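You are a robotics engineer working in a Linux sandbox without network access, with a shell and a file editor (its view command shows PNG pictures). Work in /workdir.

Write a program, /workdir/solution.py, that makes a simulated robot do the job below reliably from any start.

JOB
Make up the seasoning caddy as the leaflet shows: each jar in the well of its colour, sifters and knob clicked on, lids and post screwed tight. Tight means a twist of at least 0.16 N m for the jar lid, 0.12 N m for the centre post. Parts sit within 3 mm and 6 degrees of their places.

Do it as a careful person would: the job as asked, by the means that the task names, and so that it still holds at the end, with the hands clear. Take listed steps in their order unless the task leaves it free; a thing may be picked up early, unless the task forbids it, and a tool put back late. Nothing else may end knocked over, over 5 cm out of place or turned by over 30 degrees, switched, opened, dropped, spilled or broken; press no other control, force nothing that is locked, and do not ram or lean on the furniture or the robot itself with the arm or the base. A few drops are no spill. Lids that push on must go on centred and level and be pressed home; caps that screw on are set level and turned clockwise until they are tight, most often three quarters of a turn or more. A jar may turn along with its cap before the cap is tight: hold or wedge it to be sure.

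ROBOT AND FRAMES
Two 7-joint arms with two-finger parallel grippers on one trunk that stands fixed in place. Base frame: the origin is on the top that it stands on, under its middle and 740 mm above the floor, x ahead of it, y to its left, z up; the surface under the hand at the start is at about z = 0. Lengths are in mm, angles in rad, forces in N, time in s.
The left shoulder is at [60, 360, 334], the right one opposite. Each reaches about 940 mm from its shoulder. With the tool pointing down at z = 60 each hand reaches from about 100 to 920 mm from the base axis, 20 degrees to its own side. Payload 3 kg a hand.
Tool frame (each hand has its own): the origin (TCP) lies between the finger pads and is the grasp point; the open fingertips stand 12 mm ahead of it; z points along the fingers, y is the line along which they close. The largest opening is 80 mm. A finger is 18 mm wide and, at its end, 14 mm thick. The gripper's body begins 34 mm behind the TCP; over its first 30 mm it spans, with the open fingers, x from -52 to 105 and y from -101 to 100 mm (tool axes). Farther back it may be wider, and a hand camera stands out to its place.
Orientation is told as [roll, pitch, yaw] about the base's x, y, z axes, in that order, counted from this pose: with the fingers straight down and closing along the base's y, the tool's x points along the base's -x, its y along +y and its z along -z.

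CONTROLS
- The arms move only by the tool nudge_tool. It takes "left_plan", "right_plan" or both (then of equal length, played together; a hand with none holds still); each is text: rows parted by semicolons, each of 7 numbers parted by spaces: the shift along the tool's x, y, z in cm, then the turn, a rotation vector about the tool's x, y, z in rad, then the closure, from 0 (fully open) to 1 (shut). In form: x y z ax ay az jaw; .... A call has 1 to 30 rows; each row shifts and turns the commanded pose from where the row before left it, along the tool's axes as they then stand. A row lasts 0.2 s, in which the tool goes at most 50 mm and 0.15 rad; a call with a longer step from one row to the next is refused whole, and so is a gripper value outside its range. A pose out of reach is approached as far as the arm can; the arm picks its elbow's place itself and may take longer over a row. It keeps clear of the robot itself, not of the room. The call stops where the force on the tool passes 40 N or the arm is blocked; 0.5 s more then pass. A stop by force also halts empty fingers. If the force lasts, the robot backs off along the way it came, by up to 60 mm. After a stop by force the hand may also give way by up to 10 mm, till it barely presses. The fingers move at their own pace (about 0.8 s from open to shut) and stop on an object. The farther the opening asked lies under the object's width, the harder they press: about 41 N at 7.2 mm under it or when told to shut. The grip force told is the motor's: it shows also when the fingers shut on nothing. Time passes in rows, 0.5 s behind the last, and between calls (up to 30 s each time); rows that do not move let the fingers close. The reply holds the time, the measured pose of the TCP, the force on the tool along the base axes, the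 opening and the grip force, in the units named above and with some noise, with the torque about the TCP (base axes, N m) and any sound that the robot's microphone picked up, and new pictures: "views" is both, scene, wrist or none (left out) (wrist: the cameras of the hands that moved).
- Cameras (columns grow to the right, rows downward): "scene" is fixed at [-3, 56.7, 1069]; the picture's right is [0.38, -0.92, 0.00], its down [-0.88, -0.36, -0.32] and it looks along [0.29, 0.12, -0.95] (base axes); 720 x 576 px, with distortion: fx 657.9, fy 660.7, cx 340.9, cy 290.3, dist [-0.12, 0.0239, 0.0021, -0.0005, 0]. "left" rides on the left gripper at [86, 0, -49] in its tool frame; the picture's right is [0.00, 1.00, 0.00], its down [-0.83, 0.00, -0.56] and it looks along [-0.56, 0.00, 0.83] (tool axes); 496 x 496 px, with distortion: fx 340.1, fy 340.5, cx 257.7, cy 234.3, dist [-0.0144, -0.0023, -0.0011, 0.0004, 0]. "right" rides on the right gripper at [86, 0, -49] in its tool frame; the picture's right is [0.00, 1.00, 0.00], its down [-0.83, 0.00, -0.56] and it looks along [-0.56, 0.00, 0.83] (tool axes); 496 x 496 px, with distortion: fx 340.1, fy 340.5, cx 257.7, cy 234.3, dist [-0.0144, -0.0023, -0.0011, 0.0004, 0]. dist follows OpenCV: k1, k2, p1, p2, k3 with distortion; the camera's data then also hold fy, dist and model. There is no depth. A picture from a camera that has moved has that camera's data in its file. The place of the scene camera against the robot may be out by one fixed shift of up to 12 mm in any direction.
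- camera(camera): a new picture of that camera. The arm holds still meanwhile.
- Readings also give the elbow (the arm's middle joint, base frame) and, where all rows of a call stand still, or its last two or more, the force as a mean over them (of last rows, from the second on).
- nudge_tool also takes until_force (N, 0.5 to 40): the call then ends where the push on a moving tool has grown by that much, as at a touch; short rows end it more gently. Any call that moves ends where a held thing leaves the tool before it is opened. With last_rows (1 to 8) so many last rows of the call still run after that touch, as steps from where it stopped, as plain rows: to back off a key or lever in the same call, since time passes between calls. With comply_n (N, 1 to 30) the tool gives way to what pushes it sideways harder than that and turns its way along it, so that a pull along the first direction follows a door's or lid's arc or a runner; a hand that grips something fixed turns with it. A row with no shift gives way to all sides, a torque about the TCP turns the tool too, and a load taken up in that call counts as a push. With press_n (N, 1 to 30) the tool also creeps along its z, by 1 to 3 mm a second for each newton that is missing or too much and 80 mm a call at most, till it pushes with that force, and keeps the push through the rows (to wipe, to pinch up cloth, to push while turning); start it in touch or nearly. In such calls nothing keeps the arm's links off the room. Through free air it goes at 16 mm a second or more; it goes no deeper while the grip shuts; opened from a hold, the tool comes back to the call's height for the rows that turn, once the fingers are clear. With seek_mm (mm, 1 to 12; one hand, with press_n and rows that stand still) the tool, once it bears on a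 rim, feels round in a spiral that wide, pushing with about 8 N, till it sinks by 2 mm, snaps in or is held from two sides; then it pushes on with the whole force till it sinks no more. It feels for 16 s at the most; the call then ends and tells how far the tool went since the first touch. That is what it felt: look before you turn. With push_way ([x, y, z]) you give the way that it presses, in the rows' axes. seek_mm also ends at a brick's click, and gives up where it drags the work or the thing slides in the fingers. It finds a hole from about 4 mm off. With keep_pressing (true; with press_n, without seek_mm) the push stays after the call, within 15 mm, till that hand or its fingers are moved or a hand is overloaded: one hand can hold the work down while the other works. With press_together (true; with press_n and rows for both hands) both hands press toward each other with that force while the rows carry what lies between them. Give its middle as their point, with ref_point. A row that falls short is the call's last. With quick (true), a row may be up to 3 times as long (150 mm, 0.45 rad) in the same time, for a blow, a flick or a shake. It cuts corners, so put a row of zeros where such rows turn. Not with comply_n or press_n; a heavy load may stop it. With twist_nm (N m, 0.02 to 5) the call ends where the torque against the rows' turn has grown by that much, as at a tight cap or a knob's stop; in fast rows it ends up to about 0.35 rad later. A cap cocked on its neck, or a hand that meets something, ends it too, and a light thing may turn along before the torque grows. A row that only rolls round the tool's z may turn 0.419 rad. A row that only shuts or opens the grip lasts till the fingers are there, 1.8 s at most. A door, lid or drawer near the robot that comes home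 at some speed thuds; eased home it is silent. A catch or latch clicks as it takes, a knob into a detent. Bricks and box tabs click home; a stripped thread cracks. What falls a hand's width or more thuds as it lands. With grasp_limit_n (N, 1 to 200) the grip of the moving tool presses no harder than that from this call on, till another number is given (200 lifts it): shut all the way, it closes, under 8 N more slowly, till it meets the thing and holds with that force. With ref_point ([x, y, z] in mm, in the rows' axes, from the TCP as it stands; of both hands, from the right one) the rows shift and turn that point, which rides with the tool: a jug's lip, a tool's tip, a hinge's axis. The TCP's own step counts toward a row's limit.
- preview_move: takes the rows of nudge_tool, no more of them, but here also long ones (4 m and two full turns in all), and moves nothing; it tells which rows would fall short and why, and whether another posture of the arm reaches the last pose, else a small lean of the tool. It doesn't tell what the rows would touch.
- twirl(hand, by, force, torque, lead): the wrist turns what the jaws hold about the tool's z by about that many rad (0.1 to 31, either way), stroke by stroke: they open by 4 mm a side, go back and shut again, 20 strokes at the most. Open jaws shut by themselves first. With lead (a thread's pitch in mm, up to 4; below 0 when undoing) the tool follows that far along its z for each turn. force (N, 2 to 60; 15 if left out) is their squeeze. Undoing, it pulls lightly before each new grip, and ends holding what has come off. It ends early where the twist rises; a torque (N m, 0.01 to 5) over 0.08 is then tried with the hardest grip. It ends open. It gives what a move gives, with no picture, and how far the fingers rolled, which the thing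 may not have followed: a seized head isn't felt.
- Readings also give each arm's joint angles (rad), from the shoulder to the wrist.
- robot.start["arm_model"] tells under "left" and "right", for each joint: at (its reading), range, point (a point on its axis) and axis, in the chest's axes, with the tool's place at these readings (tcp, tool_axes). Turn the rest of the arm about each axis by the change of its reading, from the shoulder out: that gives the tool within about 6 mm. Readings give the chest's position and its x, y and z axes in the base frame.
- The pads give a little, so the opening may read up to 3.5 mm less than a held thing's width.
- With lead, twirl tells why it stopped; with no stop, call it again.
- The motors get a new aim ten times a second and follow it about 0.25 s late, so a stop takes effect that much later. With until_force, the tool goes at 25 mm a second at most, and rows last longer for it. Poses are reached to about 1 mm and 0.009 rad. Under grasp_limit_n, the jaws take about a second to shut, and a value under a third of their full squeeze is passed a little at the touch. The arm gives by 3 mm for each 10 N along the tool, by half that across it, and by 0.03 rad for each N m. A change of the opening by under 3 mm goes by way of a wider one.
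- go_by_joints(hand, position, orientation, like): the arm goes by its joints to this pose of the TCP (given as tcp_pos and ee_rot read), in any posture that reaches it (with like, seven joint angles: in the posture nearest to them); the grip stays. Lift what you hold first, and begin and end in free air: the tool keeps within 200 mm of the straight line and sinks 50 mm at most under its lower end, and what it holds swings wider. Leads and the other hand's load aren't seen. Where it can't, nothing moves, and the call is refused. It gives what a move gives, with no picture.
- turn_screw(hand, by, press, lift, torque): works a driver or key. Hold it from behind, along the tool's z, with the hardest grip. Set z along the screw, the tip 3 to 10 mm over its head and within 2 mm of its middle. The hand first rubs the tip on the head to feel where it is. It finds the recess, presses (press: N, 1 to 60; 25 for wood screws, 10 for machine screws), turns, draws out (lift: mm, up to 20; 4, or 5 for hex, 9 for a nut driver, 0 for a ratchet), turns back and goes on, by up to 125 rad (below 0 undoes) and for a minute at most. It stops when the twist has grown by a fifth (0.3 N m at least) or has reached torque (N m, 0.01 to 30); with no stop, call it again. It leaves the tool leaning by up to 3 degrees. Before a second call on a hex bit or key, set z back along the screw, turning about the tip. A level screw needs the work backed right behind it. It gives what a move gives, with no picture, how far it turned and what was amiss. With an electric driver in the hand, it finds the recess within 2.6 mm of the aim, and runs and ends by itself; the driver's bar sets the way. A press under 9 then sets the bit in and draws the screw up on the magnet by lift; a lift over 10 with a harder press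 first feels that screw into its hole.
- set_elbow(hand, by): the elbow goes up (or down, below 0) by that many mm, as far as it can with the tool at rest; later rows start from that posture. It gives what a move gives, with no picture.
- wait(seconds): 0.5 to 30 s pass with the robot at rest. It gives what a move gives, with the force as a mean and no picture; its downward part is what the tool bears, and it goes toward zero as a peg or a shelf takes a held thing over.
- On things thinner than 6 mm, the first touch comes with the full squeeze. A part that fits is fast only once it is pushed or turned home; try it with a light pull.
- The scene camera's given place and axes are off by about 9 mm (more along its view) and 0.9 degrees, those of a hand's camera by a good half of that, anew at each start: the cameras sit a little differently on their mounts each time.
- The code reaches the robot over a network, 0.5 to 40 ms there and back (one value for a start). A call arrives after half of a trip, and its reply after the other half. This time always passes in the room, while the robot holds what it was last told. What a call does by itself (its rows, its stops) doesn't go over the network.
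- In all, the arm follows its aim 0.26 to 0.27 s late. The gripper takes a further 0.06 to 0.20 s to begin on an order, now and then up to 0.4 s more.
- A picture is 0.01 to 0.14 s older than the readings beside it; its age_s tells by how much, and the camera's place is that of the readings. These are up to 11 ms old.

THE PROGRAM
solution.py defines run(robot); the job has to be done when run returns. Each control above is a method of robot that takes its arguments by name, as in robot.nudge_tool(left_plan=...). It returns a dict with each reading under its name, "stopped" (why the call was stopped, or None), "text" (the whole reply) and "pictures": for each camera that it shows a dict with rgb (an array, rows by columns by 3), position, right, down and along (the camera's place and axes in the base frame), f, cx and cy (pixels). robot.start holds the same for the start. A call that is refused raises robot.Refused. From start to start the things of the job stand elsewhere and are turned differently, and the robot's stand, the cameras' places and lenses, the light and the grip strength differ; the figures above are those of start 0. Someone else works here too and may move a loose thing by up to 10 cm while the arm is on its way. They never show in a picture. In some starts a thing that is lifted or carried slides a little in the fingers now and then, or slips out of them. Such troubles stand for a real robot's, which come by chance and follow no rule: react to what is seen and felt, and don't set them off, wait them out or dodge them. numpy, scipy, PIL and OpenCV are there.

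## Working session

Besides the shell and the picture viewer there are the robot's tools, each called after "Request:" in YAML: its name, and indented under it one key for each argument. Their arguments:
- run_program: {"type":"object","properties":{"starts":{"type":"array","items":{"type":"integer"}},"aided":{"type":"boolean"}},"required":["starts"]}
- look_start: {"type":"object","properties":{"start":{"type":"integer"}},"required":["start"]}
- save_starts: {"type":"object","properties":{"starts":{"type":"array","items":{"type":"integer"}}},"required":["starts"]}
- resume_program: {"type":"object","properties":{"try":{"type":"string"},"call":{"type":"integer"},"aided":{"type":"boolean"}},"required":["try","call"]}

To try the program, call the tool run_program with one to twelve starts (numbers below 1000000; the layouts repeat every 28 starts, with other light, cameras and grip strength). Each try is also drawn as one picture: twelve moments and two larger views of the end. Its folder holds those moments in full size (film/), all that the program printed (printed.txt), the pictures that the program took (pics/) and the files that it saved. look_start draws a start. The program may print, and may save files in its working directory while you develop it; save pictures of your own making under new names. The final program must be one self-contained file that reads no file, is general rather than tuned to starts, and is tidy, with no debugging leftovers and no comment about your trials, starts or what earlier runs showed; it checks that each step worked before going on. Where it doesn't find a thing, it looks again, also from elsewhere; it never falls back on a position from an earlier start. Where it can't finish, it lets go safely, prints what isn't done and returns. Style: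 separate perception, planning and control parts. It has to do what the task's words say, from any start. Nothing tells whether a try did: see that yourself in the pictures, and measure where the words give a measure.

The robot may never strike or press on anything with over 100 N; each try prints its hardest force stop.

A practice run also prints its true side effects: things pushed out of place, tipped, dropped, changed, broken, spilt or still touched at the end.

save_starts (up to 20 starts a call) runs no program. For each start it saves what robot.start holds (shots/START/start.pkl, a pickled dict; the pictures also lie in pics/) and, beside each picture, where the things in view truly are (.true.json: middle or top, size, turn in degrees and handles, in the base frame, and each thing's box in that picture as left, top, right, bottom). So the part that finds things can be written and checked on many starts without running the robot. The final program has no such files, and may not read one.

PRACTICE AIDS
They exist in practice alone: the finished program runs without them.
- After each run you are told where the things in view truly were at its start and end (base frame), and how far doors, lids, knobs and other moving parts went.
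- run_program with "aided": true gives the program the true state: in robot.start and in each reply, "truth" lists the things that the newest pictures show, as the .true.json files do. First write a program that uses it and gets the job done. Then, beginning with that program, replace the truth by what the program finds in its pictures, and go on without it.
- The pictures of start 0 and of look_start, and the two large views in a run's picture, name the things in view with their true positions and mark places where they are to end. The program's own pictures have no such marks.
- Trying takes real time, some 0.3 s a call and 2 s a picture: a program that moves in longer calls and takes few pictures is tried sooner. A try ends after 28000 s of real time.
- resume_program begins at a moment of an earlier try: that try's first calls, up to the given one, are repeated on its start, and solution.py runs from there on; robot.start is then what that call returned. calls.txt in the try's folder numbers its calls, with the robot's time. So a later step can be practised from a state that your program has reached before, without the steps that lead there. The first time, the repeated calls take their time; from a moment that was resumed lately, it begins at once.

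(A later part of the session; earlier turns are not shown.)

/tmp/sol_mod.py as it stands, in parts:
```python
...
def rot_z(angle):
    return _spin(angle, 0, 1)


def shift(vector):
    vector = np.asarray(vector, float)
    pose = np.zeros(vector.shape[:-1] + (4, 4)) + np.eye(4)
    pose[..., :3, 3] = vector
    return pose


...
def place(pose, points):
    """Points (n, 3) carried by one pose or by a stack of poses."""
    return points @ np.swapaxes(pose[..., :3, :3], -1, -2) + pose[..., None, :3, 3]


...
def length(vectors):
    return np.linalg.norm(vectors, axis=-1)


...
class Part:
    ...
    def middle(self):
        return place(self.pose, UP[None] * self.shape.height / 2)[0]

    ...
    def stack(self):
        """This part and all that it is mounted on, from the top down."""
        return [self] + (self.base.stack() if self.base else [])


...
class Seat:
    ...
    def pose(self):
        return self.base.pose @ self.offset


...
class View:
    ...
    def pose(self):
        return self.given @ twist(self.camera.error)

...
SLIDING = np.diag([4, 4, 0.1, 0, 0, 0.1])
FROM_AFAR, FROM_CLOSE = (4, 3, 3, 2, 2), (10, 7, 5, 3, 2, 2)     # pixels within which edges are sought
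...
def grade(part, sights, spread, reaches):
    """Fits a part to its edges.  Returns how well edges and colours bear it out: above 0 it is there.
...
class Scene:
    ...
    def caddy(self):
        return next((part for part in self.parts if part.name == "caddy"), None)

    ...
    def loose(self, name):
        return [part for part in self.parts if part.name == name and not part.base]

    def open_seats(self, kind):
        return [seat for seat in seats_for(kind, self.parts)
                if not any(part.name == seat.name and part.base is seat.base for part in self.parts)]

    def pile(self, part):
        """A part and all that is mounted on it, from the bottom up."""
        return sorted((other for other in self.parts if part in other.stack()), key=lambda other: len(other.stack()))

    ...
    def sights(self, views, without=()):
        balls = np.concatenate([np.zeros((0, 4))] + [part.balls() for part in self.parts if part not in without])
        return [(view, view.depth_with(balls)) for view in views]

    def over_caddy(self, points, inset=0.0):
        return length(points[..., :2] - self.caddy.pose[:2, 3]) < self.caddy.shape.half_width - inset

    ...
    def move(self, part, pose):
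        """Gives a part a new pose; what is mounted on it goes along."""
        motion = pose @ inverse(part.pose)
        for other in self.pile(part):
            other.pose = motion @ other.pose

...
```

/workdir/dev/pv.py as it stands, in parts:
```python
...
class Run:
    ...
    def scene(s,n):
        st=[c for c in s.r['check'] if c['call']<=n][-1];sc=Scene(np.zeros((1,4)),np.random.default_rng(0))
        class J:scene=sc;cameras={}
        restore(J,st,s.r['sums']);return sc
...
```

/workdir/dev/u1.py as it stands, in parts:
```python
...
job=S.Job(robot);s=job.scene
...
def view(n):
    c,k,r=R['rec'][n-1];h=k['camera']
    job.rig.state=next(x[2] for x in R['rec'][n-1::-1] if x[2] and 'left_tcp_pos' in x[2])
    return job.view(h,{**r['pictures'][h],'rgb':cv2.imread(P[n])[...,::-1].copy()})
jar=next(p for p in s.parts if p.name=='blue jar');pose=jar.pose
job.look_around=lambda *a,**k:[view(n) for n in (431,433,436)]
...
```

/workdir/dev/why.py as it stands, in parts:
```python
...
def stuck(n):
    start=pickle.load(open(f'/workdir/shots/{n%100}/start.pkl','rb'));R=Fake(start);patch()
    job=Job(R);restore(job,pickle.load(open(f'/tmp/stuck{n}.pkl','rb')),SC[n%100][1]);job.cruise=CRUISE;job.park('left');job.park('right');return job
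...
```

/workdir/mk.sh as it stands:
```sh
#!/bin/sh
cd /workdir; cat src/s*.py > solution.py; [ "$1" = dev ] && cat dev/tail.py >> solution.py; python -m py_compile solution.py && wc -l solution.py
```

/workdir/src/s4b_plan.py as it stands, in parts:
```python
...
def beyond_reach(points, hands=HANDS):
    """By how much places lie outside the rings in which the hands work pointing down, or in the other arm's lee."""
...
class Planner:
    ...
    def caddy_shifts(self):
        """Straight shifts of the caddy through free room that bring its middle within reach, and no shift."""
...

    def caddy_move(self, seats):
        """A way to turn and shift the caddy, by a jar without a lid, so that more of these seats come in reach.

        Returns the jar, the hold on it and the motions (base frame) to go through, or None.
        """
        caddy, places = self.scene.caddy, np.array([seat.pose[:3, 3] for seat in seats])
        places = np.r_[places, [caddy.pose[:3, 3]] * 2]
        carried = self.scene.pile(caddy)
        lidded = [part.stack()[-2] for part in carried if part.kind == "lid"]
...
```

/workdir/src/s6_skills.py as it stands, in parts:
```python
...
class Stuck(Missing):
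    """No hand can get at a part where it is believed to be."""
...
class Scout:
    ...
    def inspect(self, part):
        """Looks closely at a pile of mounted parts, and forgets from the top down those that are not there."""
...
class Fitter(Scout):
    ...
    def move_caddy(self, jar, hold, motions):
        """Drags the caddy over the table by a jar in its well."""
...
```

Request:
run_program:
  starts: [234,235,236,237,238,239,240,241,242,243]
  aided: false

```text
start 234: the program ran to its end; ended at 1201 s after 649 calls; force stops 0; side effects: none; picture: runs/051_start234/film.png
truly, at the start (base frame, mm): caddy base middle [275.0, 411.0, 20.0], turned -92.0 degrees; paprika jar middle [461.0, 558.0, 22.0], turned 34.0 degrees; turmeric jar middle [356.0, 823.0, 56.0], turned 73.0 degrees; garlic jar middle [446.0, 891.0, 48.0], turned -79.0 degrees; pepper jar middle [294.0, 573.0, 56.0], turned 75.0 degrees; sifter middle [279.0, 80.0, 13.0], turned 85.0 degrees; jar lid middle [292.0, 241.0, 19.0], turned 65.0 degrees; sifter middle [74.0, 227.0, 5.0], turned -4.0 degrees; jar lid middle [343.0, -103.0, 11.0], turned -37.0 degrees; sifter middle [564.0, 120.0, 5.0], turned -147.0 degrees; jar lid middle [97.0, 143.0, 11.0], turned 25.0 degrees; sifter middle [366.0, 81.0, 13.0], turned 166.0 degrees; jar lid middle [165.0, 37.0, 11.0], turned 16.0 degrees; sifter middle [229.0, 9.0, 13.0], turned -90.0 degrees; jar lid middle [367.0, -15.0, 19.0], turned -72.0 degrees; centre post middle [386.0, 677.0, 77.0], turned -165.0 degrees
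truly, at the end (base frame, mm): caddy base middle [373.0, 412.0, 20.0], turned 142.0 degrees; paprika jar middle [417.0, 469.0, 58.0], turned 48.0 degrees; turmeric jar middle [333.0, 472.0, 58.0], turned 120.0 degrees; oregano jar middle [303.0, 393.0, 58.0], turned -168.0 degrees; garlic jar middle [370.0, 340.0, 58.0], turned 174.0 degrees; pepper jar middle [440.0, 387.0, 58.0], turned -113.0 degrees; jar lid middle [370.0, 340.0, 100.0], turned -11.0 degrees; jar lid middle [417.0, 469.0, 100.0], turned -46.0 degrees; jar lid middle [303.0, 393.0, 100.0], turned 146.0 degrees; jar lid middle [440.0, 387.0, 100.0], turned 171.0 degrees; jar lid middle [333.0, 472.0, 100.0], turned 43.0 degrees; centre post middle [373.0, 412.0, 97.0], turned 106.0 degrees; carrying knob middle [373.0, 412.0, 168.0], turned -137.0 degrees
Setback: the left arm did not arrive: stopped (left hand): the held thing left the tool; the commanded pose is now the measured one
Setback: the red jar is not where it was
Setback: the sifter is not where it was
The caddy is made up.

start 235: the program ran to its end; ended at 1303 s after 699 calls; force stops 0; side effects: none; picture: runs/051_start235/film.png
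truly, at the start (base frame, mm): caddy base middle [320.0, -91.0, 20.0], turned -87.0 degrees; paprika jar middle [110.0, 6.0, 48.0], turned -55.0 degrees; turmeric jar middle [201.0, 422.0, 22.0], turned 18.0 degrees; oregano jar middle [356.0, 213.0, 56.0], turned -96.0 degrees; garlic jar middle [333.0, 420.0, 48.0], turned -178.0 degrees; pepper jar middle [400.0, 77.0, 56.0], turned 55.0 degrees; sifter middle [397.0, -360.0, 13.0], turned -110.0 degrees; jar lid middle [310.0, -325.0, 19.0], turned 109.0 degrees; sifter middle [147.0, -121.0, 5.0], turned -67.0 degrees; jar lid middle [208.0, -414.0, 19.0], turned -180.0 degrees; sifter middle [548.0, -334.0, 5.0], turned -52.0 degrees; jar lid middle [404.0, -440.0, 19.0], turned 156.0 degrees; sifter middle [169.0, -587.0, 5.0], turned -54.0 degrees; jar lid middle [121.0, -235.0, 11.0], turned -49.0 degrees; sifter middle [423.0, -255.0, 11.0], turned -98.0 degrees; jar lid middle [369.0, -558.0, 15.0], turned 139.0 degrees
truly, at the end (base frame, mm): caddy base middle [320.0, -91.0, 20.0], turned -87.0 degrees; paprika jar middle [248.0, -94.0, 58.0], turned -91.0 degrees; turmeric jar middle [300.0, -160.0, 58.0], turned 71.0 degrees; oregano jar middle [380.0, -130.0, 58.0], turned -127.0 degrees; garlic jar middle [376.0, -46.0, 58.0], turned -145.0 degrees; pepper jar middle [295.0, -23.0, 58.0], turned 17.0 degrees; jar lid middle [300.0, -160.0, 100.0], turned 70.0 degrees; jar lid middle [295.0, -23.0, 100.0], turned 131.0 degrees; jar lid middle [376.0, -46.0, 100.0], turned 164.0 degrees; jar lid middle [248.0, -94.0, 100.0], turned 140.0 degrees; jar lid middle [380.0, -130.0, 100.0], turned 90.0 degrees; centre post middle [320.0, -91.0, 97.0], turned 138.0 degrees; carrying knob middle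 [320.0, -91.0, 168.0], turned 82.0 degrees
Setback: there is no way for the right arm
Setback: the red jar is not where it was
Setback: the yellow jar is not where it was
Setback: the sifter is not where it was
Setback: the sifter lies otherwise than it seemed from afar
Setback: the sifter lies otherwise than it seemed from afar
Setback: the sifter lies otherwise than it seemed from afar
The caddy is made up.

start 236: the program ran to its end; ended at 1189 s after 632 calls; force stops 0; side effects: none; picture: runs/051_start236/film.png
truly, at the start (base frame, mm): caddy base middle [329.0, 228.0, 20.0], turned -93.0 degrees; paprika jar middle [410.0, 643.0, 56.0], turned 91.0 degrees; turmeric jar middle [71.0, 489.0, 48.0], turned 3.0 degrees; garlic jar middle [398.0, 472.0, 56.0], turned 68.0 degrees; pepper jar middle [257.0, 410.0, 56.0], turned -179.0 degrees; sifter middle [368.0, 20.0, 13.0], turned 155.0 degrees; jar lid middle [136.0, 71.0, 11.0], turned 126.0 degrees; sifter middle [344.0, -65.0, 13.0], turned -55.0 degrees; jar lid middle [224.0, -74.0, 19.0], turned -91.0 degrees; jar lid middle [416.0, -290.0, 11.0], turned -171.0 degrees; jar lid middle [141.0, -79.0, 11.0], turned 103.0 degrees; jar lid middle [60.0, -152.0, 11.0], turned 164.0 degrees; centre post middle [391.0, 551.0, 77.0], turned 153.0 degrees; carrying knob middle [214.0, 671.0, 23.0], turned -169.0 degrees; beige cutting board middle [312.0, 520.0, 4.0], turned -91.0 degrees; cheese grater leaflet middle [594.0, -540.0, 133.0], turned -90.0 degrees
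truly, at the end (base frame, mm): caddy base middle [330.0, 228.0, 20.0], turned -93.0 degrees; paprika jar middle [258.0, 232.0, 58.0], turned -6.0 degrees; turmeric jar middle [304.0, 161.0, 58.0], turned 66.0 degrees; oregano jar middle [385.0, 183.0, 58.0], turned 138.0 degrees; garlic jar middle [390.0, 267.0, 58.0], turned 29.0 degrees; pepper jar middle [311.0, 298.0, 58.0], turned -78.0 degrees; jar lid middle [304.0, 161.0, 100.0], turned -121.0 degrees; jar lid middle [258.0, 232.0, 100.0], turned 94.0 degrees; jar lid middle [390.0, 267.0, 100.0], turned 90.0 degrees; jar lid middle [385.0, 183.0, 100.0], turned 92.0 degrees; jar lid middle [311.0, 298.0, 100.0], turned 147.0 degrees; centre post middle [330.0, 228.0, 97.0], turned 37.0 degrees; carrying knob middle [330.0, 228.0, 168.0], turned 103.0 degrees
Setback: there is no way for the left arm
The caddy is made up.

start 237: the program ran to its end; ended at 1167 s after 620 calls; force stops 0; side effects: none; picture: runs/051_start237/film.png
truly, at the start (base frame, mm): caddy base middle [310.0, -40.0, 20.0], turned -90.0 degrees; paprika jar middle [76.0, 96.0, 48.0], turned 171.0 degrees; turmeric jar middle [295.0, 408.0, 56.0], turned -67.0 degrees; oregano jar middle [173.0, 269.0, 52.0], turned -24.0 degrees; garlic jar middle [386.0, 230.0, 56.0], turned -169.0 degrees; pepper jar middle [481.0, 340.0, 22.0], turned -19.0 degrees; sifter middle [95.0, -122.0, 5.0], turned 81.0 degrees; jar lid middle [107.0, -50.0, 11.0], turned -77.0 degrees; sifter middle [387.0, -226.0, 13.0], turned 136.0 degrees; jar lid middle [518.0, -340.0, 11.0], turned 56.0 degrees; sifter middle [367.0, -460.0, 13.0], turned -59.0 degrees; jar lid middle [278.0, -320.0, 19.0], turned 29.0 degrees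; sifter middle [351.0, -390.0, 13.0], turned 137.0 degrees; jar lid middle [186.0, -409.0, 15.0], turned -2.0 degrees; sifter middle [201.0, -536.0, 5.0], turned 82.0 degrees; jar lid middle [377.0, -534.0, 11.0], turned -142.0 degrees
truly, at the end (base frame, mm): caddy base middle [311.0, -40.0, 20.0], turned -90.0 degrees; paprika jar middle [239.0, -40.0, 58.0], turned 87.0 degrees; turmeric jar middle [288.0, -108.0, 58.0], turned -108.0 degrees; oregano jar middle [369.0, -83.0, 58.0], turned -129.0 degrees; garlic jar middle [369.0, 2.0, 58.0], turned 123.0 degrees; pepper jar middle [289.0, 28.0, 58.0], turned 15.0 degrees; jar lid middle [239.0, -40.0, 100.0], turned -165.0 degrees; jar lid middle [369.0, 2.0, 100.0], turned 45.0 degrees; jar lid middle [288.0, -108.0, 100.0], turned -15.0 degrees; jar lid middle [289.0, 28.0, 100.0], turned 77.0 degrees; sifter middle [239.0, -40.0, 103.0], turned 118.0 degrees; jar lid middle [369.0, -83.0, 100.0], turned -116.0 degrees; centre post middle [311.0, -40.0, 97.0], turned -124.0 degrees; carrying knob middle [311.0, -40.0, 168.0], turned -35.0 degrees
Setback: the lid met something above the table
The caddy is made up.

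start 238: the program ran to its end; ended at 726 s after 332 calls; force stops 0; side effects: none; picture: runs/051_start238/film.png
truly, at the start (base frame, mm): caddy base middle [315.0, 309.0, 20.0], turned -89.0 degrees; paprika jar middle [146.0, 692.0, 22.0], turned -84.0 degrees; turmeric jar middle [400.0, 797.0, 48.0], turned -87.0 degrees; oregano jar middle [410.0, 581.0, 56.0], turned 117.0 degrees; garlic jar middle [99.0, 632.0, 48.0], turned 110.0 degrees; pepper jar middle [253.0, 521.0, 56.0], turned 55.0 degrees; jar lid middle [526.0, -61.0, 11.0], turned 127.0 degrees; sifter middle [399.0, 65.0, 13.0], turned 87.0 degrees; jar lid middle [240.0, 48.0, 19.0], turned -118.0 degrees; jar lid middle [338.0, 13.0, 19.0], turned -4.0 degrees; sifter middle [123.0, 242.0, 5.0], turned 64.0 degrees; jar lid middle [265.0, -201.0, 11.0], turned 113.0 degrees; sifter middle [211.0, -79.0, 13.0], turned 168.0 degrees; jar lid middle [336.0, 77.0, 19.0], turned -1.0 degrees; centre post middle [259.0, 751.0, 77.0], turned -2.0 degrees; carrying knob middle [368.0, 710.0, 23.0], turned 5.0 degrees
truly, at the end (base frame, mm): caddy base middle [316.0, 297.0, 20.0], turned -143.0 degrees; paprika jar middle [272.0, 356.0, 58.0], turned -143.0 degrees; turmeric jar middle [248.0, 273.0, 58.0], turned -71.0 degrees; oregano jar middle [317.0, 225.0, 58.0], turned -2.0 degrees; garlic jar middle [384.0, 277.0, 58.0], turned -17.0 degrees; pepper jar middle [358.0, 356.0, 58.0], turned -36.0 degrees; sifter middle [384.0, 277.0, 103.0], turned 152.0 degrees; jar lid middle [526.0, -61.0, 11.0], turned 127.0 degrees; sifter middle [272.0, 356.0, 103.0], turned -31.0 degrees; jar lid middle [240.0, 48.0, 19.0], turned -118.0 degrees; sifter middle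 [248.0, 273.0, 103.0], turned -68.0 degrees; jar lid middle [338.0, 13.0, 19.0], turned -4.0 degrees; sifter middle [123.0, 242.0, 5.0], turned 64.0 degrees; jar lid middle [265.0, -201.0, 11.0], turned 113.0 degrees; sifter middle [317.0, 225.0, 103.0], turned -6.0 degrees; jar lid middle [336.0, 77.0, 19.0], turned -1.0 degrees
Setback: the sifter cannot be brought to its place
Setback: the sifter cannot be brought to its place
Setback: the sifter cannot be brought to its place
Setback: the sifter cannot be brought to its place
Setback: the sifter cannot be brought to its place
Setback: the sifter cannot be brought to its place
Stopped: the sifter step was given up
Not fitted: 1 x post, 1 x knob, 5 x lid, 1 x sifter

start 239: the program ran to its end; ended at 1146 s after 624 calls; force stops 0; side effects: none; picture: runs/051_start239/film.png
truly, at the start (base frame, mm): caddy base middle [320.0, 408.0, 20.0], turned -91.0 degrees; paprika jar middle [284.0, 579.0, 56.0], turned 69.0 degrees; turmeric jar middle [183.0, 799.0, 22.0], turned 90.0 degrees; oregano jar middle [426.0, 776.0, 56.0], turned -125.0 degrees; garlic jar middle [354.0, 565.0, 56.0], turned -76.0 degrees; pepper jar middle [297.0, 844.0, 56.0], turned -70.0 degrees; sifter middle [310.0, 98.0, 13.0], turned -110.0 degrees; jar lid middle [317.0, 230.0, 19.0], turned -99.0 degrees; sifter middle [137.0, 147.0, 5.0], turned 2.0 degrees; jar lid middle [385.0, 125.0, 19.0], turned -36.0 degrees; sifter middle [209.0, -32.0, 11.0], turned -130.0 degrees; jar lid middle [119.0, 3.0, 11.0], turned 117.0 degrees; sifter middle [388.0, 5.0, 13.0], turned -2.0 degrees; jar lid middle [582.0, 152.0, 11.0], turned 66.0 degrees; sifter middle [391.0, -86.0, 5.0], turned 83.0 degrees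; jar lid middle [310.0, -31.0, 19.0], turned -123.0 degrees
truly, at the end (base frame, mm): caddy base middle [386.0, 409.0, 20.0], turned -149.0 degrees; paprika jar middle [348.0, 471.0, 58.0], turned 28.0 degrees; turmeric jar middle [316.0, 392.0, 58.0], turned 10.0 degrees; oregano jar middle [380.0, 337.0, 58.0], turned 172.0 degrees; garlic jar middle [452.0, 382.0, 58.0], turned 154.0 degrees; pepper jar middle [433.0, 464.0, 58.0], turned -134.0 degrees; jar lid middle [316.0, 392.0, 100.0], turned -71.0 degrees; jar lid middle [380.0, 337.0, 100.0], turned -106.0 degrees; jar lid middle [348.0, 471.0, 100.0], turned 114.0 degrees; jar lid middle [433.0, 464.0, 100.0], turned 0.0 degrees; jar lid middle [452.0, 382.0, 100.0], turned 131.0 degrees; centre post middle [386.0, 409.0, 97.0], turned 171.0 degrees; carrying knob middle [386.0, 409.0, 168.0], turned 92.0 degrees
Setback: the sifter is not where it was
The caddy is made up.

start 240: the program ran to its end; ended at 1114 s after 579 calls; force stops 0; side effects: none; picture: runs/051_start240/film.png
truly, at the start (base frame, mm): caddy base middle [318.0, 312.0, 20.0], turned -91.0 degrees; paprika jar middle [417.0, 756.0, 56.0], turned -89.0 degrees; turmeric jar middle [549.0, 589.0, 48.0], turned -17.0 degrees; oregano jar middle [152.0, 698.0, 48.0], turned -91.0 degrees; garlic jar middle [238.0, 694.0, 56.0], turned -167.0 degrees; pepper jar middle [316.0, 721.0, 56.0], turned -56.0 degrees; sifter middle [278.0, 51.0, 13.0], turned -167.0 degrees; jar lid middle [203.0, -120.0, 19.0], turned 17.0 degrees; sifter middle [140.0, 186.0, 5.0], turned 171.0 degrees; jar lid middle [311.0, -203.0, 11.0], turned -64.0 degrees; sifter middle [510.0, 55.0, 5.0], turned 174.0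 degrees; jar lid middle [328.0, -55.0, 19.0], turned 104.0 degrees; sifter middle [402.0, 88.0, 13.0], turned -173.0 degrees; jar lid middle [99.0, 10.0, 11.0], turned 122.0 degrees; sifter middle [174.0, 67.0, 5.0], turned -1.0 degrees; jar lid middle [415.0, -60.0, 19.0], turned 152.0 degrees
truly, at the end (base frame, mm): caddy base middle [369.0, 306.0, 20.0], turned -36.0 degrees; paprika jar middle [327.0, 248.0, 58.0], turned -129.0 degrees; turmeric jar middle [411.0, 248.0, 58.0], turned -57.0 degrees; oregano jar middle [437.0, 329.0, 58.0], turned -165.0 degrees; garlic jar middle [369.0, 378.0, 58.0], turned -93.0 degrees; pepper jar middle [300.0, 328.0, 58.0], turned -111.0 degrees; jar lid middle [437.0, 329.0, 100.0], turned -63.0 degrees; jar lid middle [411.0, 248.0, 100.0], turned 150.0 degrees; jar lid middle [327.0, 248.0, 100.0], turned -101.0 degrees; jar lid middle [369.0, 378.0, 100.0], turned 67.0 degrees; jar lid middle [300.0, 328.0, 100.0], turned 30.0 degrees; centre post middle [369.0, 306.0, 97.0], turned 46.0 degrees; carrying knob middle [369.0, 306.0, 168.0], turned 133.0 degrees
Setback: the knob is not where it was
The caddy is made up.

start 241: the program ran to its end; ended at 1091 s after 580 calls; force stops 0; side effects: none; picture: runs/051_start241/film.png
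truly, at the start (base frame, mm): caddy base middle [313.0, 208.0, 20.0], turned -90.0 degrees; paprika jar middle [529.0, 495.0, 48.0], turned 99.0 degrees; turmeric jar middle [173.0, 631.0, 52.0], turned 53.0 degrees; garlic jar middle [375.0, 391.0, 56.0], turned 108.0 degrees; pepper jar middle [209.0, 740.0, 48.0], turned 135.0 degrees; sifter middle [282.0, 16.0, 13.0], turned -6.0 degrees; jar lid middle [377.0, -188.0, 19.0], turned -72.0 degrees; sifter middle [416.0, -35.0, 13.0], turned 154.0 degrees; jar lid middle [226.0, -205.0, 19.0], turned -115.0 degrees; sifter middle [134.0, 89.0, 5.0], turned 169.0 degrees; jar lid middle [232.0, -53.0, 19.0], turned -66.0 degrees; jar lid middle [76.0, -87.0, 11.0], turned -51.0 degrees; sifter middle [517.0, -47.0, 5.0], turned 170.0 degrees; jar lid middle [457.0, -146.0, 11.0], turned -37.0 degrees; centre post middle [347.0, 515.0, 77.0], turned -4.0 degrees; carrying knob middle [306.0, 579.0, 23.0], turned 173.0 degrees
truly, at the end (base frame, mm): caddy base middle [313.0, 208.0, 20.0], turned -91.0 degrees; paprika jar middle [241.0, 209.0, 58.0], turned -94.0 degrees; turmeric jar middle [290.0, 139.0, 58.0], turned -112.0 degrees; oregano jar middle [371.0, 165.0, 58.0], turned -130.0 degrees; garlic jar middle [372.0, 249.0, 58.0], turned 32.0 degrees; pepper jar middle [293.0, 276.0, 58.0], turned -163.0 degrees; jar lid middle [290.0, 139.0, 100.0], turned -119.0 degrees; jar lid middle [293.0, 276.0, 100.0], turned -157.0 degrees; jar lid middle [372.0, 249.0, 100.0], turned 152.0 degrees; jar lid middle [241.0, 209.0, 100.0], turned -84.0 degrees; jar lid middle [371.0, 165.0, 100.0], turned -87.0 degrees; centre post middle [313.0, 208.0, 97.0], turned -129.0 degrees; carrying knob middle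 [313.0, 208.0, 168.0], turned 4.0 degrees
Setback: the green jar is not where it was
The caddy is made up.

start 242: the program ran to its end; ended at 2465 s after 1388 calls; force stops 0; side effects: none; picture: runs/051_start242/film.png
truly, at the start (base frame, mm): caddy base middle [335.0, 418.0, 20.0], turned -89.0 degrees; paprika jar middle [490.0, 834.0, 22.0], turned -3.0 degrees; turmeric jar middle [267.0, 962.0, 48.0], turned -145.0 degrees; oregano jar middle [210.0, 888.0, 52.0], turned -45.0 degrees; pepper jar middle [382.0, 588.0, 56.0], turned -99.0 degrees; sifter middle [270.0, 222.0, 13.0], turned 138.0 degrees; jar lid middle [140.0, 219.0, 11.0], turned -105.0 degrees; sifter middle [29.0, 174.0, 5.0], turned 2.0 degrees; jar lid middle [208.0, -102.0, 11.0], turned 159.0 degrees; sifter middle [492.0, 138.0, 5.0], turned 75.0 degrees; jar lid middle [194.0, 31.0, 17.0], turned 85.0 degrees; sifter middle [426.0, 215.0, 10.0], turned 9.0 degrees; jar lid middle [404.0, -38.0, 17.0], turned 130.0 degrees; sifter middle [318.0, 115.0, 13.0], turned -61.0 degrees; jar lid middle [349.0, 41.0, 19.0], turned -21.0 degrees; centre post middle [300.0, 637.0, 77.0], turned -1.0 degrees
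truly, at the end (base frame, mm): caddy base middle [375.0, 427.0, 20.0], turned -144.0 degrees; paprika jar middle [333.0, 485.0, 58.0], turned -147.0 degrees; turmeric jar middle [306.0, 405.0, 58.0], turned -165.0 degrees; oregano jar middle [375.0, 354.0, 58.0], turned 180.0 degrees; garlic jar middle [443.0, 405.0, 58.0], turned -18.0 degrees; pepper jar middle [417.0, 485.0, 58.0], turned -129.0 degrees; jar lid middle [244.0, 152.0, 19.0], turned 161.0 degrees; jar lid middle [417.0, 485.0, 100.0], turned -177.0 degrees; jar lid middle [306.0, 405.0, 100.0], turned 101.0 degrees; sifter middle [375.0, 354.0, 103.0], turned 174.0 degrees; jar lid middle [443.0, 405.0, 100.0], turned 96.0 degrees; jar lid middle [333.0, 485.0, 100.0], turned 98.0 degrees; centre post middle [300.0, 637.0, 77.0], turned -1.0 degrees; carrying knob middle [416.0, 717.0, 23.0], turned -61.0 degrees
Setback: the sifter is not where it was
Setback: the sifter is not where it was
Setback: the sifter is not where it was
Setback: the sifter is not where it was
Setback: the sifter is not where it was
Setback: the sifter is not where it was
Setback: the sifter is not where it was
Setback: the sifter is not where it was
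Setback: the sifter is not where it was
Setback: the sifter is not where it was
Setback: the sifter is not where it was
Setback: the sifter is not where it was
Setback: the sifter is not where it was
Setback: the sifter is not where it was
Setback: the sifter is not where it was
Setback: the sifter is not where it was
Setback: the sifter is not where it was
Setback: the sifter is not where it was
Setback: the sifter is not where it was
Setback: the sifter is not where it was
Setback: the sifter is not where it was
Setback: the sifter is not where it was
Stopped: the lid step was given up
Not fitted: 1 x post, 1 x knob, 1 x lid

start 243: the program ran to its end; ended at 1312 s after 693 calls; force stops 0; side effects: none; picture: runs/051_start243/film.png
truly, at the start (base frame, mm): caddy base middle [310.0, 10.0, 20.0], turned -90.0 degrees; paprika jar middle [256.0, 213.0, 56.0], turned 61.0 degrees; turmeric jar middle [111.0, 231.0, 48.0], turned -95.0 degrees; oregano jar middle [475.0, 332.0, 22.0], turned -57.0 degrees; garlic jar middle [241.0, 422.0, 56.0], turned -36.0 degrees; sifter middle [118.0, 53.0, 5.0], turned 106.0 degrees; jar lid middle [345.0, -225.0, 19.0], turned -88.0 degrees; sifter middle [50.0, -211.0, 5.0], turned 174.0 degrees; jar lid middle [405.0, -368.0, 19.0], turned -118.0 degrees; sifter middle [521.0, -217.0, 5.0], turned -115.0 degrees; jar lid middle [118.0, -207.0, 11.0], turned -63.0 degrees; sifter middle [236.0, -181.0, 13.0], turned 86.0 degrees; jar lid middle [422.0, -222.0, 18.0], turned -176.0 degrees; sifter middle [414.0, -500.0, 5.0], turned -98.0 degrees; jar lid middle [277.0, -336.0, 19.0], turned 159.0 degrees; centre post middle [220.0, 297.0, 77.0], turned -150.0 degrees
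truly, at the end (base frame, mm): caddy base middle [310.0, 9.0, 20.0], turned -90.0 degrees; paprika jar middle [238.0, 10.0, 58.0], turned -4.0 degrees; turmeric jar middle [287.0, -59.0, 58.0], turned -112.0 degrees; oregano jar middle [368.0, -33.0, 58.0], turned 50.0 degrees; garlic jar middle [368.0, 51.0, 58.0], turned -148.0 degrees; pepper jar middle [288.0, 78.0, 58.0], turned 105.0 degrees; jar lid middle [368.0, -33.0, 100.0], turned -156.0 degrees; sifter middle [288.0, 78.0, 103.0], turned 53.0 degrees; jar lid middle [368.0, 51.0, 100.0], turned -125.0 degrees; jar lid middle [238.0, 10.0, 100.0], turned -60.0 degrees; jar lid middle [288.0, 78.0, 100.0], turned -147.0 degrees; jar lid middle [287.0, -59.0, 100.0], turned 126.0 degrees; centre post middle [310.0, 9.0, 97.0], turned -127.0 degrees; carrying knob middle [310.0, 9.0, 168.0], turned 111.0 degrees
Setback: the green jar is not where it was
Setback: the sifter is not where it was
The caddy is made up.
```

```bash
cd /workdir && cp solution.py final_051.py && python -m dev.some 049_start217 0 1 /tmp_x.png >/dev/null; rm -f tmp_x.png; python -m dev.some 051_start238 -16 1000 a.png; python -m dev.some 051_start242 -24 1000 b.png; python - <<'EOF'
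import cv2,numpy as np
cv2.imwrite('/workdir/ab.png',np.vstack([cv2.imread('/workdir/a.png'),cv2.imread('/workdir/b.png')]))
EOF
python -m dev.poses 051_start242 1330 1500 | cut -c1-68 | tail -16; cat dev/dry.py | head -70
```

```text
77
295
1389_left.json [376.4 333.8 196.2] [-0.    0.3  -1.31] goal [372.1 3
1391_left.json [391.8 273.5 138.7] [-0.02  1.2  -1.32] goal [378.4 3
1394_left.json [367.  360.8 199.9] [-0.    0.    0.26] goal [367.  3
1401_right.json [243.9 150.2  76.9] [-0.   -0.   -2.62] goal [243.7 
1404_right.json [244.8 153.1  21.5] [ 0.01  0.   -2.62] goal [245.1 
1408_right.json [369.1 359.8 144.2] [-0.    0.   -1.57] goal [369.  
1413_right.json [244.4 152.   62.5] [ 0.    0.   -2.09] goal [244.5 
1420_right.json [359.3 366.8 190.4] [-0.    0.6  -1.83] goal [367.2 
1425_left.json [373.1 473.9 194.3] [ 0.    0.   -1.57] goal [373.1 4
1427_left.json [375.7 333.8 196.2] [ 0.    0.3  -1.31] goal [371.5 3
1429_left.json [391.8 273.1 139.4] [ 0.   1.2 -1.3] goal [378.6 322.
1431_left.json [368.1 360.  200. ] [-0.    0.    0.26] goal [368.  3
1438_right.json [244.2 151.1  77. ] [ 0.    0.   -2.61] goal [244.3 
1441_right.json [243.4 151.7  21.2] [ 0.   -0.   -2.62] goal [243.5 
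1447_right.json [369.5 359.8 144.4] [-0.    0.   -1.56] goal [369.5 
1451_right.json [244.1 151.3  63.4] [ 0.   -0.   -2.62] goal [244.1 
# offline dry run of planner + job on dataset scenes, with an ideal fake robot
import dev.lib as L
from dev.rec import *
SC=pickle.load(open('/workdir/dev/scenes.pkl','rb'))
import traceback
class Fake:
    class Refused(Exception):pass
    def __init__(s,start):
        s.q={h:np.array(start[h+'_joint angles']) for h in HANDS};s.op={h:80. for h in HANDS};s.t=0;s.turned=0;s.calls=0;s.job=None;s.tops={}
        s.start={**start,**s.reply()}
    def reply(s,**k):
        r={'stopped':None,'time':s.t}
        for h in HANDS:
            T=ARMS[h].tool(s.q[h]);r[h+'_tcp_pos']=T[:3,3];r[h+'_ee_rot']=angles_of(T);r[h+'_joint angles']=s.q[h];r[h+'_opening']=s.op[h];r[h+'_torque']=[0,0,0]
        s.calls+=1
        return {**r,**k}
    def go_by_joints(s,hand,position,orientation,like):
        p=ARMS[hand].follow(np.array(like),[pose_from_reading(position,orientation)]*2)
        if len(p)<2:raise s.Refused('ik')
        if s.job and s.job.load:s.tops.setdefault(id(s.job.load),[s.job.load]).append(ARMS[hand].tool(np.linspace(s.q[hand],p[-1],6))[:,2,3].max())
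        s.t+=1+abs(p[-1]-s.q[hand]).max()*1.5;s.q[hand]=p[-1];return s.reply()
    def wait(s,seconds):return s.reply()
    def nudge_tool(s,left_plan=None,right_plan=None,**k):
        h='left' if left_plan else 'right';rows=np.array([r.split() for r in (left_plan or right_plan).split(';')],float)
        assert len(rows)<=30
        for r in rows:
            assert length(r[:3])<=5 and length(r[3:6])<=(0.419 if length(r[3:5])<1e-3 and length(r[:3])<1e-2 else 0.15),r
            T=ARMS[h].tool(s.q[h])@twist(r[:6]*[10,10,10,1,1,1]);p=ARMS[h].follow(s.q[h],[T]*2)
            if len(p)<2:print('   !! nudge out of reach',h,T[:3,3]);return s.reply()
            s.q[h]=p[-1];s.t+=.2
            s.op[h]=80*(1-r[6]) if r[6]<1 else WIDTH[s.kind]
            if 'twist_nm' in k:
                s.turned+=length(r[3:6])
                if s.turned>(7.7 if s.kind=='lid' else 19):s.turned=0;return s.reply(stopped='torque')
        s.t+=.5
        return s.reply(heard='snap' if 'until_force' in k else None)
class Dummy:
    fixed_depth=None
    def __init__(s,T):s.pose=T
    def depth_with(s,b):return None
def patch():
    Scout.view=lambda s,hand,picture=None:Dummy(s.rig.tool(hand)@s.cameras[hand].mount)
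    Scene.confirm=lambda s,p,v:True
    Scene.refind_caddy=lambda s,v,r:True
    Scene.is_gone=lambda *a:False
    L.held_pose=lambda name,pose,*a:pose
    def nosearch(s,name,around):
        if not isinstance(around,str):raise Unsafe('search '+name)
    Scout.search=nosearch
def dry(n,verbose=True,edit=None):
    start=pickle.load(open(f'/workdir/shots/{n}/start.pkl','rb'));R=Fake(start);patch()
    job=R.job=Job(R);restore(job,*SC[n]);job.cruise=CRUISE
    for p in job.scene.parts:p.sights=[]
    if edit:edit(job)
    job.park('left');job.park('right');out=[]
    co,mc=job.carry_out,job.move_caddy
    def carry(m):
        R.kind=m.part.kind;t=time.process_time()
        tl=lambda h:'' if not h else f"{np.degrees(np.arccos(min(1,-h.tool[2,2]))):.0f}"
        (out.append if verbose or m.cost>9 or not m.seat else len)(f"{m.part.name.replace(' jar','')}{'*'*(len(m.pick.exit)-1)}:{m.pick.hand[0]}{tl(m.pick)}>{tl(m.puts and m.puts[0])}{'' if m.seat else '(table)' if m.puts else '(hand)'}[{m.cost:.0f}]")
        co(m)
    def caddy(j,h,mo):
        R.kind='jar';e=untwist(inverse(job.scene.caddy.pose)@mo[-1]@job.scene.caddy.pose);out.append(f"CADDY {h.hand[0]} {length(e[:3]):.0f}mm {np.degrees(e[5]):.0f}deg");mc(j,h,mo)
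    sh=job.shove
    def shove(p,h):
        R.kind=p.kind;out.append(f"SHOVE {p.name} {h.hand[0]}{np.degrees(np.arccos(min(1,-h.tool[2,2]))):.0f} {h.exit[0].round()}");spot=sh(p,h);p.pose=shift(h.exit[0]*.88)@p.pose;job.scene.parts.append(p);return 'shoved'
    job.carry_out,job.move_caddy,job.shove=carry,caddy,shove
    t=time.process_time()
    try:
        job.make_up()
```

View /workdir/ab.png

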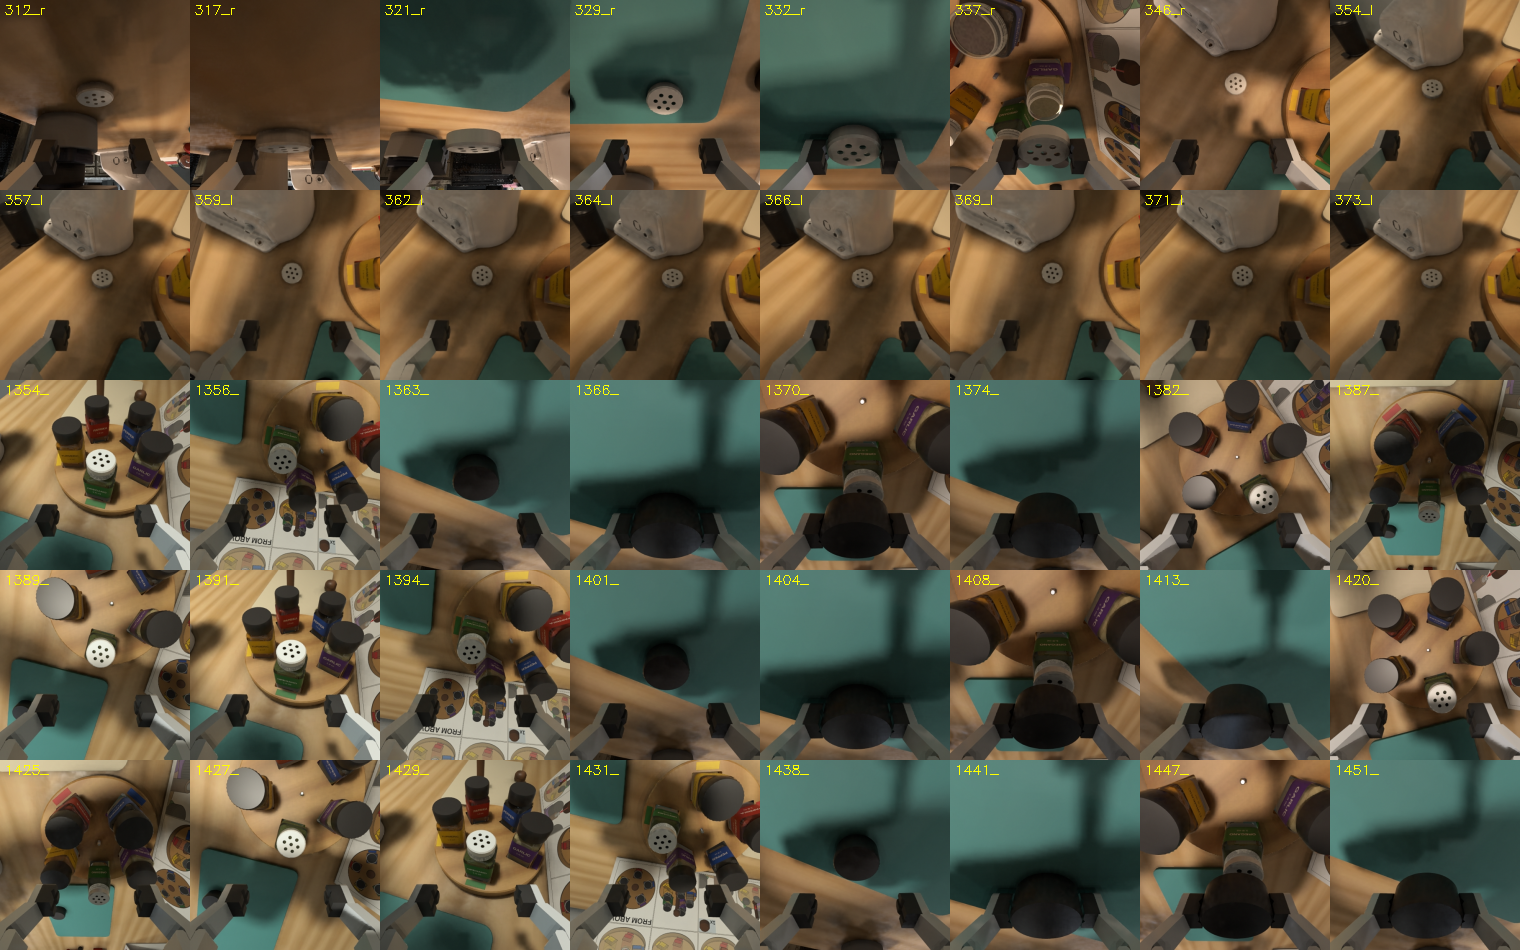

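```bash
cd /workdir && export OMP_NUM_THREADS=1 OPENBLAS_NUM_THREADS=1 && cp -r src src_051 && cat > dev/e1.py <<'EOF'
from dev.ed import sub
sub('s2e_scene','''    def calibrate(self''','''    def refit(self, part, views):
        """Takes a mounted part's place from several close views together, if they show it clearly."""
        trial = Part(part.name, part.pose, self.sights(views, part.stack()[:-1]))
        if len(views) > 1 and grade(trial, trial.sights, SLIDING, FROM_CLOSE) > 0.15:
            part.sights = trial.sights
            self.move(part, shift(trial.middle - part.middle) @ part.pose)

    def calibrate(self''')
sub('s6_skills','''        if pile[-1] not in self.scene.parts:
''','''        if pile[0] in self.scene.parts:
            self.scene.refit(pile[0], views)
        elif pile[-1] not in self.scene.parts:
''')
sub('s4b_plan','def caddy_shifts(self):','def caddy_shifts(self, shunned):')
sub('s4b_plan','''np.maximum(0, 20 - gaps[-1]) / 2
''','''np.maximum(0, 20 - gaps[-1]) / 2
        cost += crowding(centre + shifts, shunned)
''')
sub('s4b_plan','''@dataclass(eq=False)
class Hold:''','''def crowding(centres, parts):
    """By how much a caddy at these places is too near to loose parts for a hand to get at them."""
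    return sum(np.maximum(0, 280 - length(centres[..., :2] - part.middle[:2])) for part in parts)


@dataclass(eq=False)
class Hold:''')
sub('s4b_plan','def caddy_move(self, seats):','def caddy_move(self, seats, shunned=()):')
sub('s4b_plan','''        Returns the jar, the hold on it''','''        It also makes room round the `shunned` parts.
        Returns the jar, the hold on it''')
sub('s4b_plan','''            beyond = beyond_reach(place(motions, places))
            return (beyond == 0).sum(-1) - np.minimum(beyond, 150).sum(-1) / 400
''','''            moved = place(motions, places)
            beyond, too_near = beyond_reach(moved), crowding(moved[..., -1, :], shunned)
            return (beyond == 0).sum(-1) - np.minimum(beyond, 150).sum(-1) / 400 - too_near / 15
''')
sub('s4b_plan','self.caddy_shifts(), (1, -1)','self.caddy_shifts(shunned), (1, -1)')
sub('s7_job','''        raise Stuck(stuck[''','''        hemmed_in = [part for part in stuck
                     if crowding(scene.caddy.middle, [part]) > 15 and not scene.over_caddy(part.middle)]
        if hemmed_in and (turn := planner.caddy_move(seats, hemmed_in)):
            return self.move_caddy(*turn)
        raise Stuck(stuck[''')
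EOF
python -m dev.e1 && ./mk.sh && python -m dev.tidy | head -3 && cat >> dev/u1.py <<'EOF'
red=s.pile(next(p for p in s.parts if p.name=='red jar'))[-1];home=red.pose.copy()
V=[view(n) for n in (431,433,436)];job.look_around=lambda *a,**k:V
for d in ([0,0,0],[-6,6,0],[6,-6,0],[6,6,0],[-6,-6,0]):
    red.pose=S.shift(np.array(d,float))@home;job.inspect(red);print('refit',d,red.middle.round(1),'true 291 336 103')
for k in (0,1):
    job.look_around=lambda *a,**kw:V[:k];job.inspect(red);print('views',k,red in s.parts)
job.look_around=lambda *a,**k:V
lid=s.pile(next(p for p in s.parts if p.name=='purple jar'))[-1];job.inspect(lid);print(lid.name,lid.middle.round(1),'true 427 322 100')
k=S.Part('knob',s.caddy.pose@S.shift(S.UP*153),[],s.caddy);s.parts.append(k);s.refit(k,V);print('knob ok')
EOF
cat > dev/u2.py <<'EOF'
from dev.dry import *
def edit(job):
    s=job.scene;s.caddy.pose=shift(np.array([316.,297,0])-s.caddy.pose[:3,3]*[1,1,0])@s.caddy.pose@rot_z(np.radians(-54))
    for seat in s.open_seats('jar'):
        p=s.loose(seat.name)[0];p.pose,p.base=seat.pose,seat.base
    L_=sorted(s.loose('sifter'),key=lambda p:-length(p.middle-[123,242,5]))
    for seat,p in zip([x for x in s.open_seats('sifter') if x.base.name!='blue jar'],L_):p.pose,p.base=seat.pose,seat.base
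    print([p.middle.round() for p in s.loose('sifter')],[p.middle.round() for p in s.parts if p.name=='red jar'],flush=True)
    cm=job.planner.caddy_move
    def c(seats,sh=()):
        r=cm(seats,sh);print('caddy_move',len(sh),bool(r),flush=True);return r
    job.planner.caddy_move=c
print(dry(14,True,edit))
EOF
(timeout 110 python -u -m dev.u2 > /tmp/u2.txt 2>&1 &
 timeout 60 python -u -m dev.u1 > /tmp/u1.txt 2>&1; timeout 80 python -u -m dev.dry 3 > /tmp/d3.txt 2>&1; wait); tail -12 /tmp/u1.txt; tail -20 /tmp/u2.txt | cut -c1-600; tail -4 /tmp/d3.txt | cut -c1-600; head -12 dev/lib.py | cut -c1-150
```

```text
2878 solution.py
blank runs []
long [] trailing []
unused ['__str__']
refit [0, 0, 0] [290.4 335.8 103.2] true 291 336 103
refit [-6, 6, 0] [284.  340.5 103.2] true 291 336 103
Traceback (most recent call last):
  File "/workdir/dev/u1.py", line 30, in <module>
    red.pose=S.shift(np.array(d,float))@home;job.inspect(red);print('refit',d,red.middle.round(1),'true 291 336 103')
                                             ~~~~~~~~~~~^^^^^
  File "/workdir/solution.py", line 2432, in inspect
    pile = self.scene.pile(part)[-1].stack()[:-1]
           ~~~~~~~~~~~~~~~~~~~~~^^^^
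IndexError: list index out of range
[array([122., 241.,   4.])] [array([272., 354.,  57.])]
caddy_move 1 True
caddy_move 0 True
Traceback (most recent call last):
  File "/tmp/sol_mod.py", line 918, in grade
    support = fit_edges({part: sights}, {part: spread}, reaches=reaches)[part]
              ~~~~~~~~~^^^^^^^^^^^^^^^^^^^^^^^^^^^^^^^^^^^^^^^^^^^^^^^^^
  File "/tmp/sol_mod.py", line 518, in fit_edges
    first, second = visible_edges(part.shape, part.pose, view, depth)
                    ~~~~~~~~~~~~~^^^^^^^^^^^^^^^^^^^^^^^^^^^^^^^^^^^^
  File "/tmp/sol_mod.py", line 470, in visible_edges
    index = index[view.shows(place(to_camera, middles[index]), depth)[1]]
                  ^^^^^^^^^^
AttributeError: 'Dummy' object has no attribute 'shows'
== 14 CADDY l 18mm -29deg sifter:r26>26(table)[9] sifter:r0>0[4] lid:r0>0[3] lid:r0>0[3] CADDY l 16mm -126deg lid:l0>0[3] lid:l0>0[3] lid:r11>11(table)[4] lid:r0>0[2] post:l11>11[8] knob:l11>11[7] | sim 639 calls 324 cpu 87 tops [199. 215. 292. 410.]
The caddy is made up.
<dev.lib.Job object at 0x7f3904313e00>
                  ^^^^^^^^^^
AttributeError: 'Dummy' object has no attribute 'shows'
== 3 green:l33>57(table)[8] CADDY l 57mm 74deg sifter:l23>0(table)[3] CADDY l 8mm 69deg sifter:r26>26(table)[15] CADDY l 0mm -74deg lid:l16>0(table)[3] lid:l2>11(table)[3] | sim 893 calls 433 cpu 55 tops [205. 254. 290. 328.]
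The caddy is made up.
import sys,glob,pickle,os,time,json
_src=''.join(open(f).read() for f in sorted(glob.glob('/workdir/src/s*.py')))
open('/tmp/sol_mod.py','w').write(_src)
exec(compile(_src,'/tmp/sol_mod.py','exec'))
np.set_printoptions(precision=2,suppress=True,linewidth=170)
def load(path):
    d=pickle.load(open(path,'rb'))
    for v in d['views']:
        p=v['pic']
        if 'png' in p:p['rgb']=cv2.imdecode(p.pop('png'),1)
    return d
def sheet(ims,out,cols=4,sc=1.0,labels=None):
```

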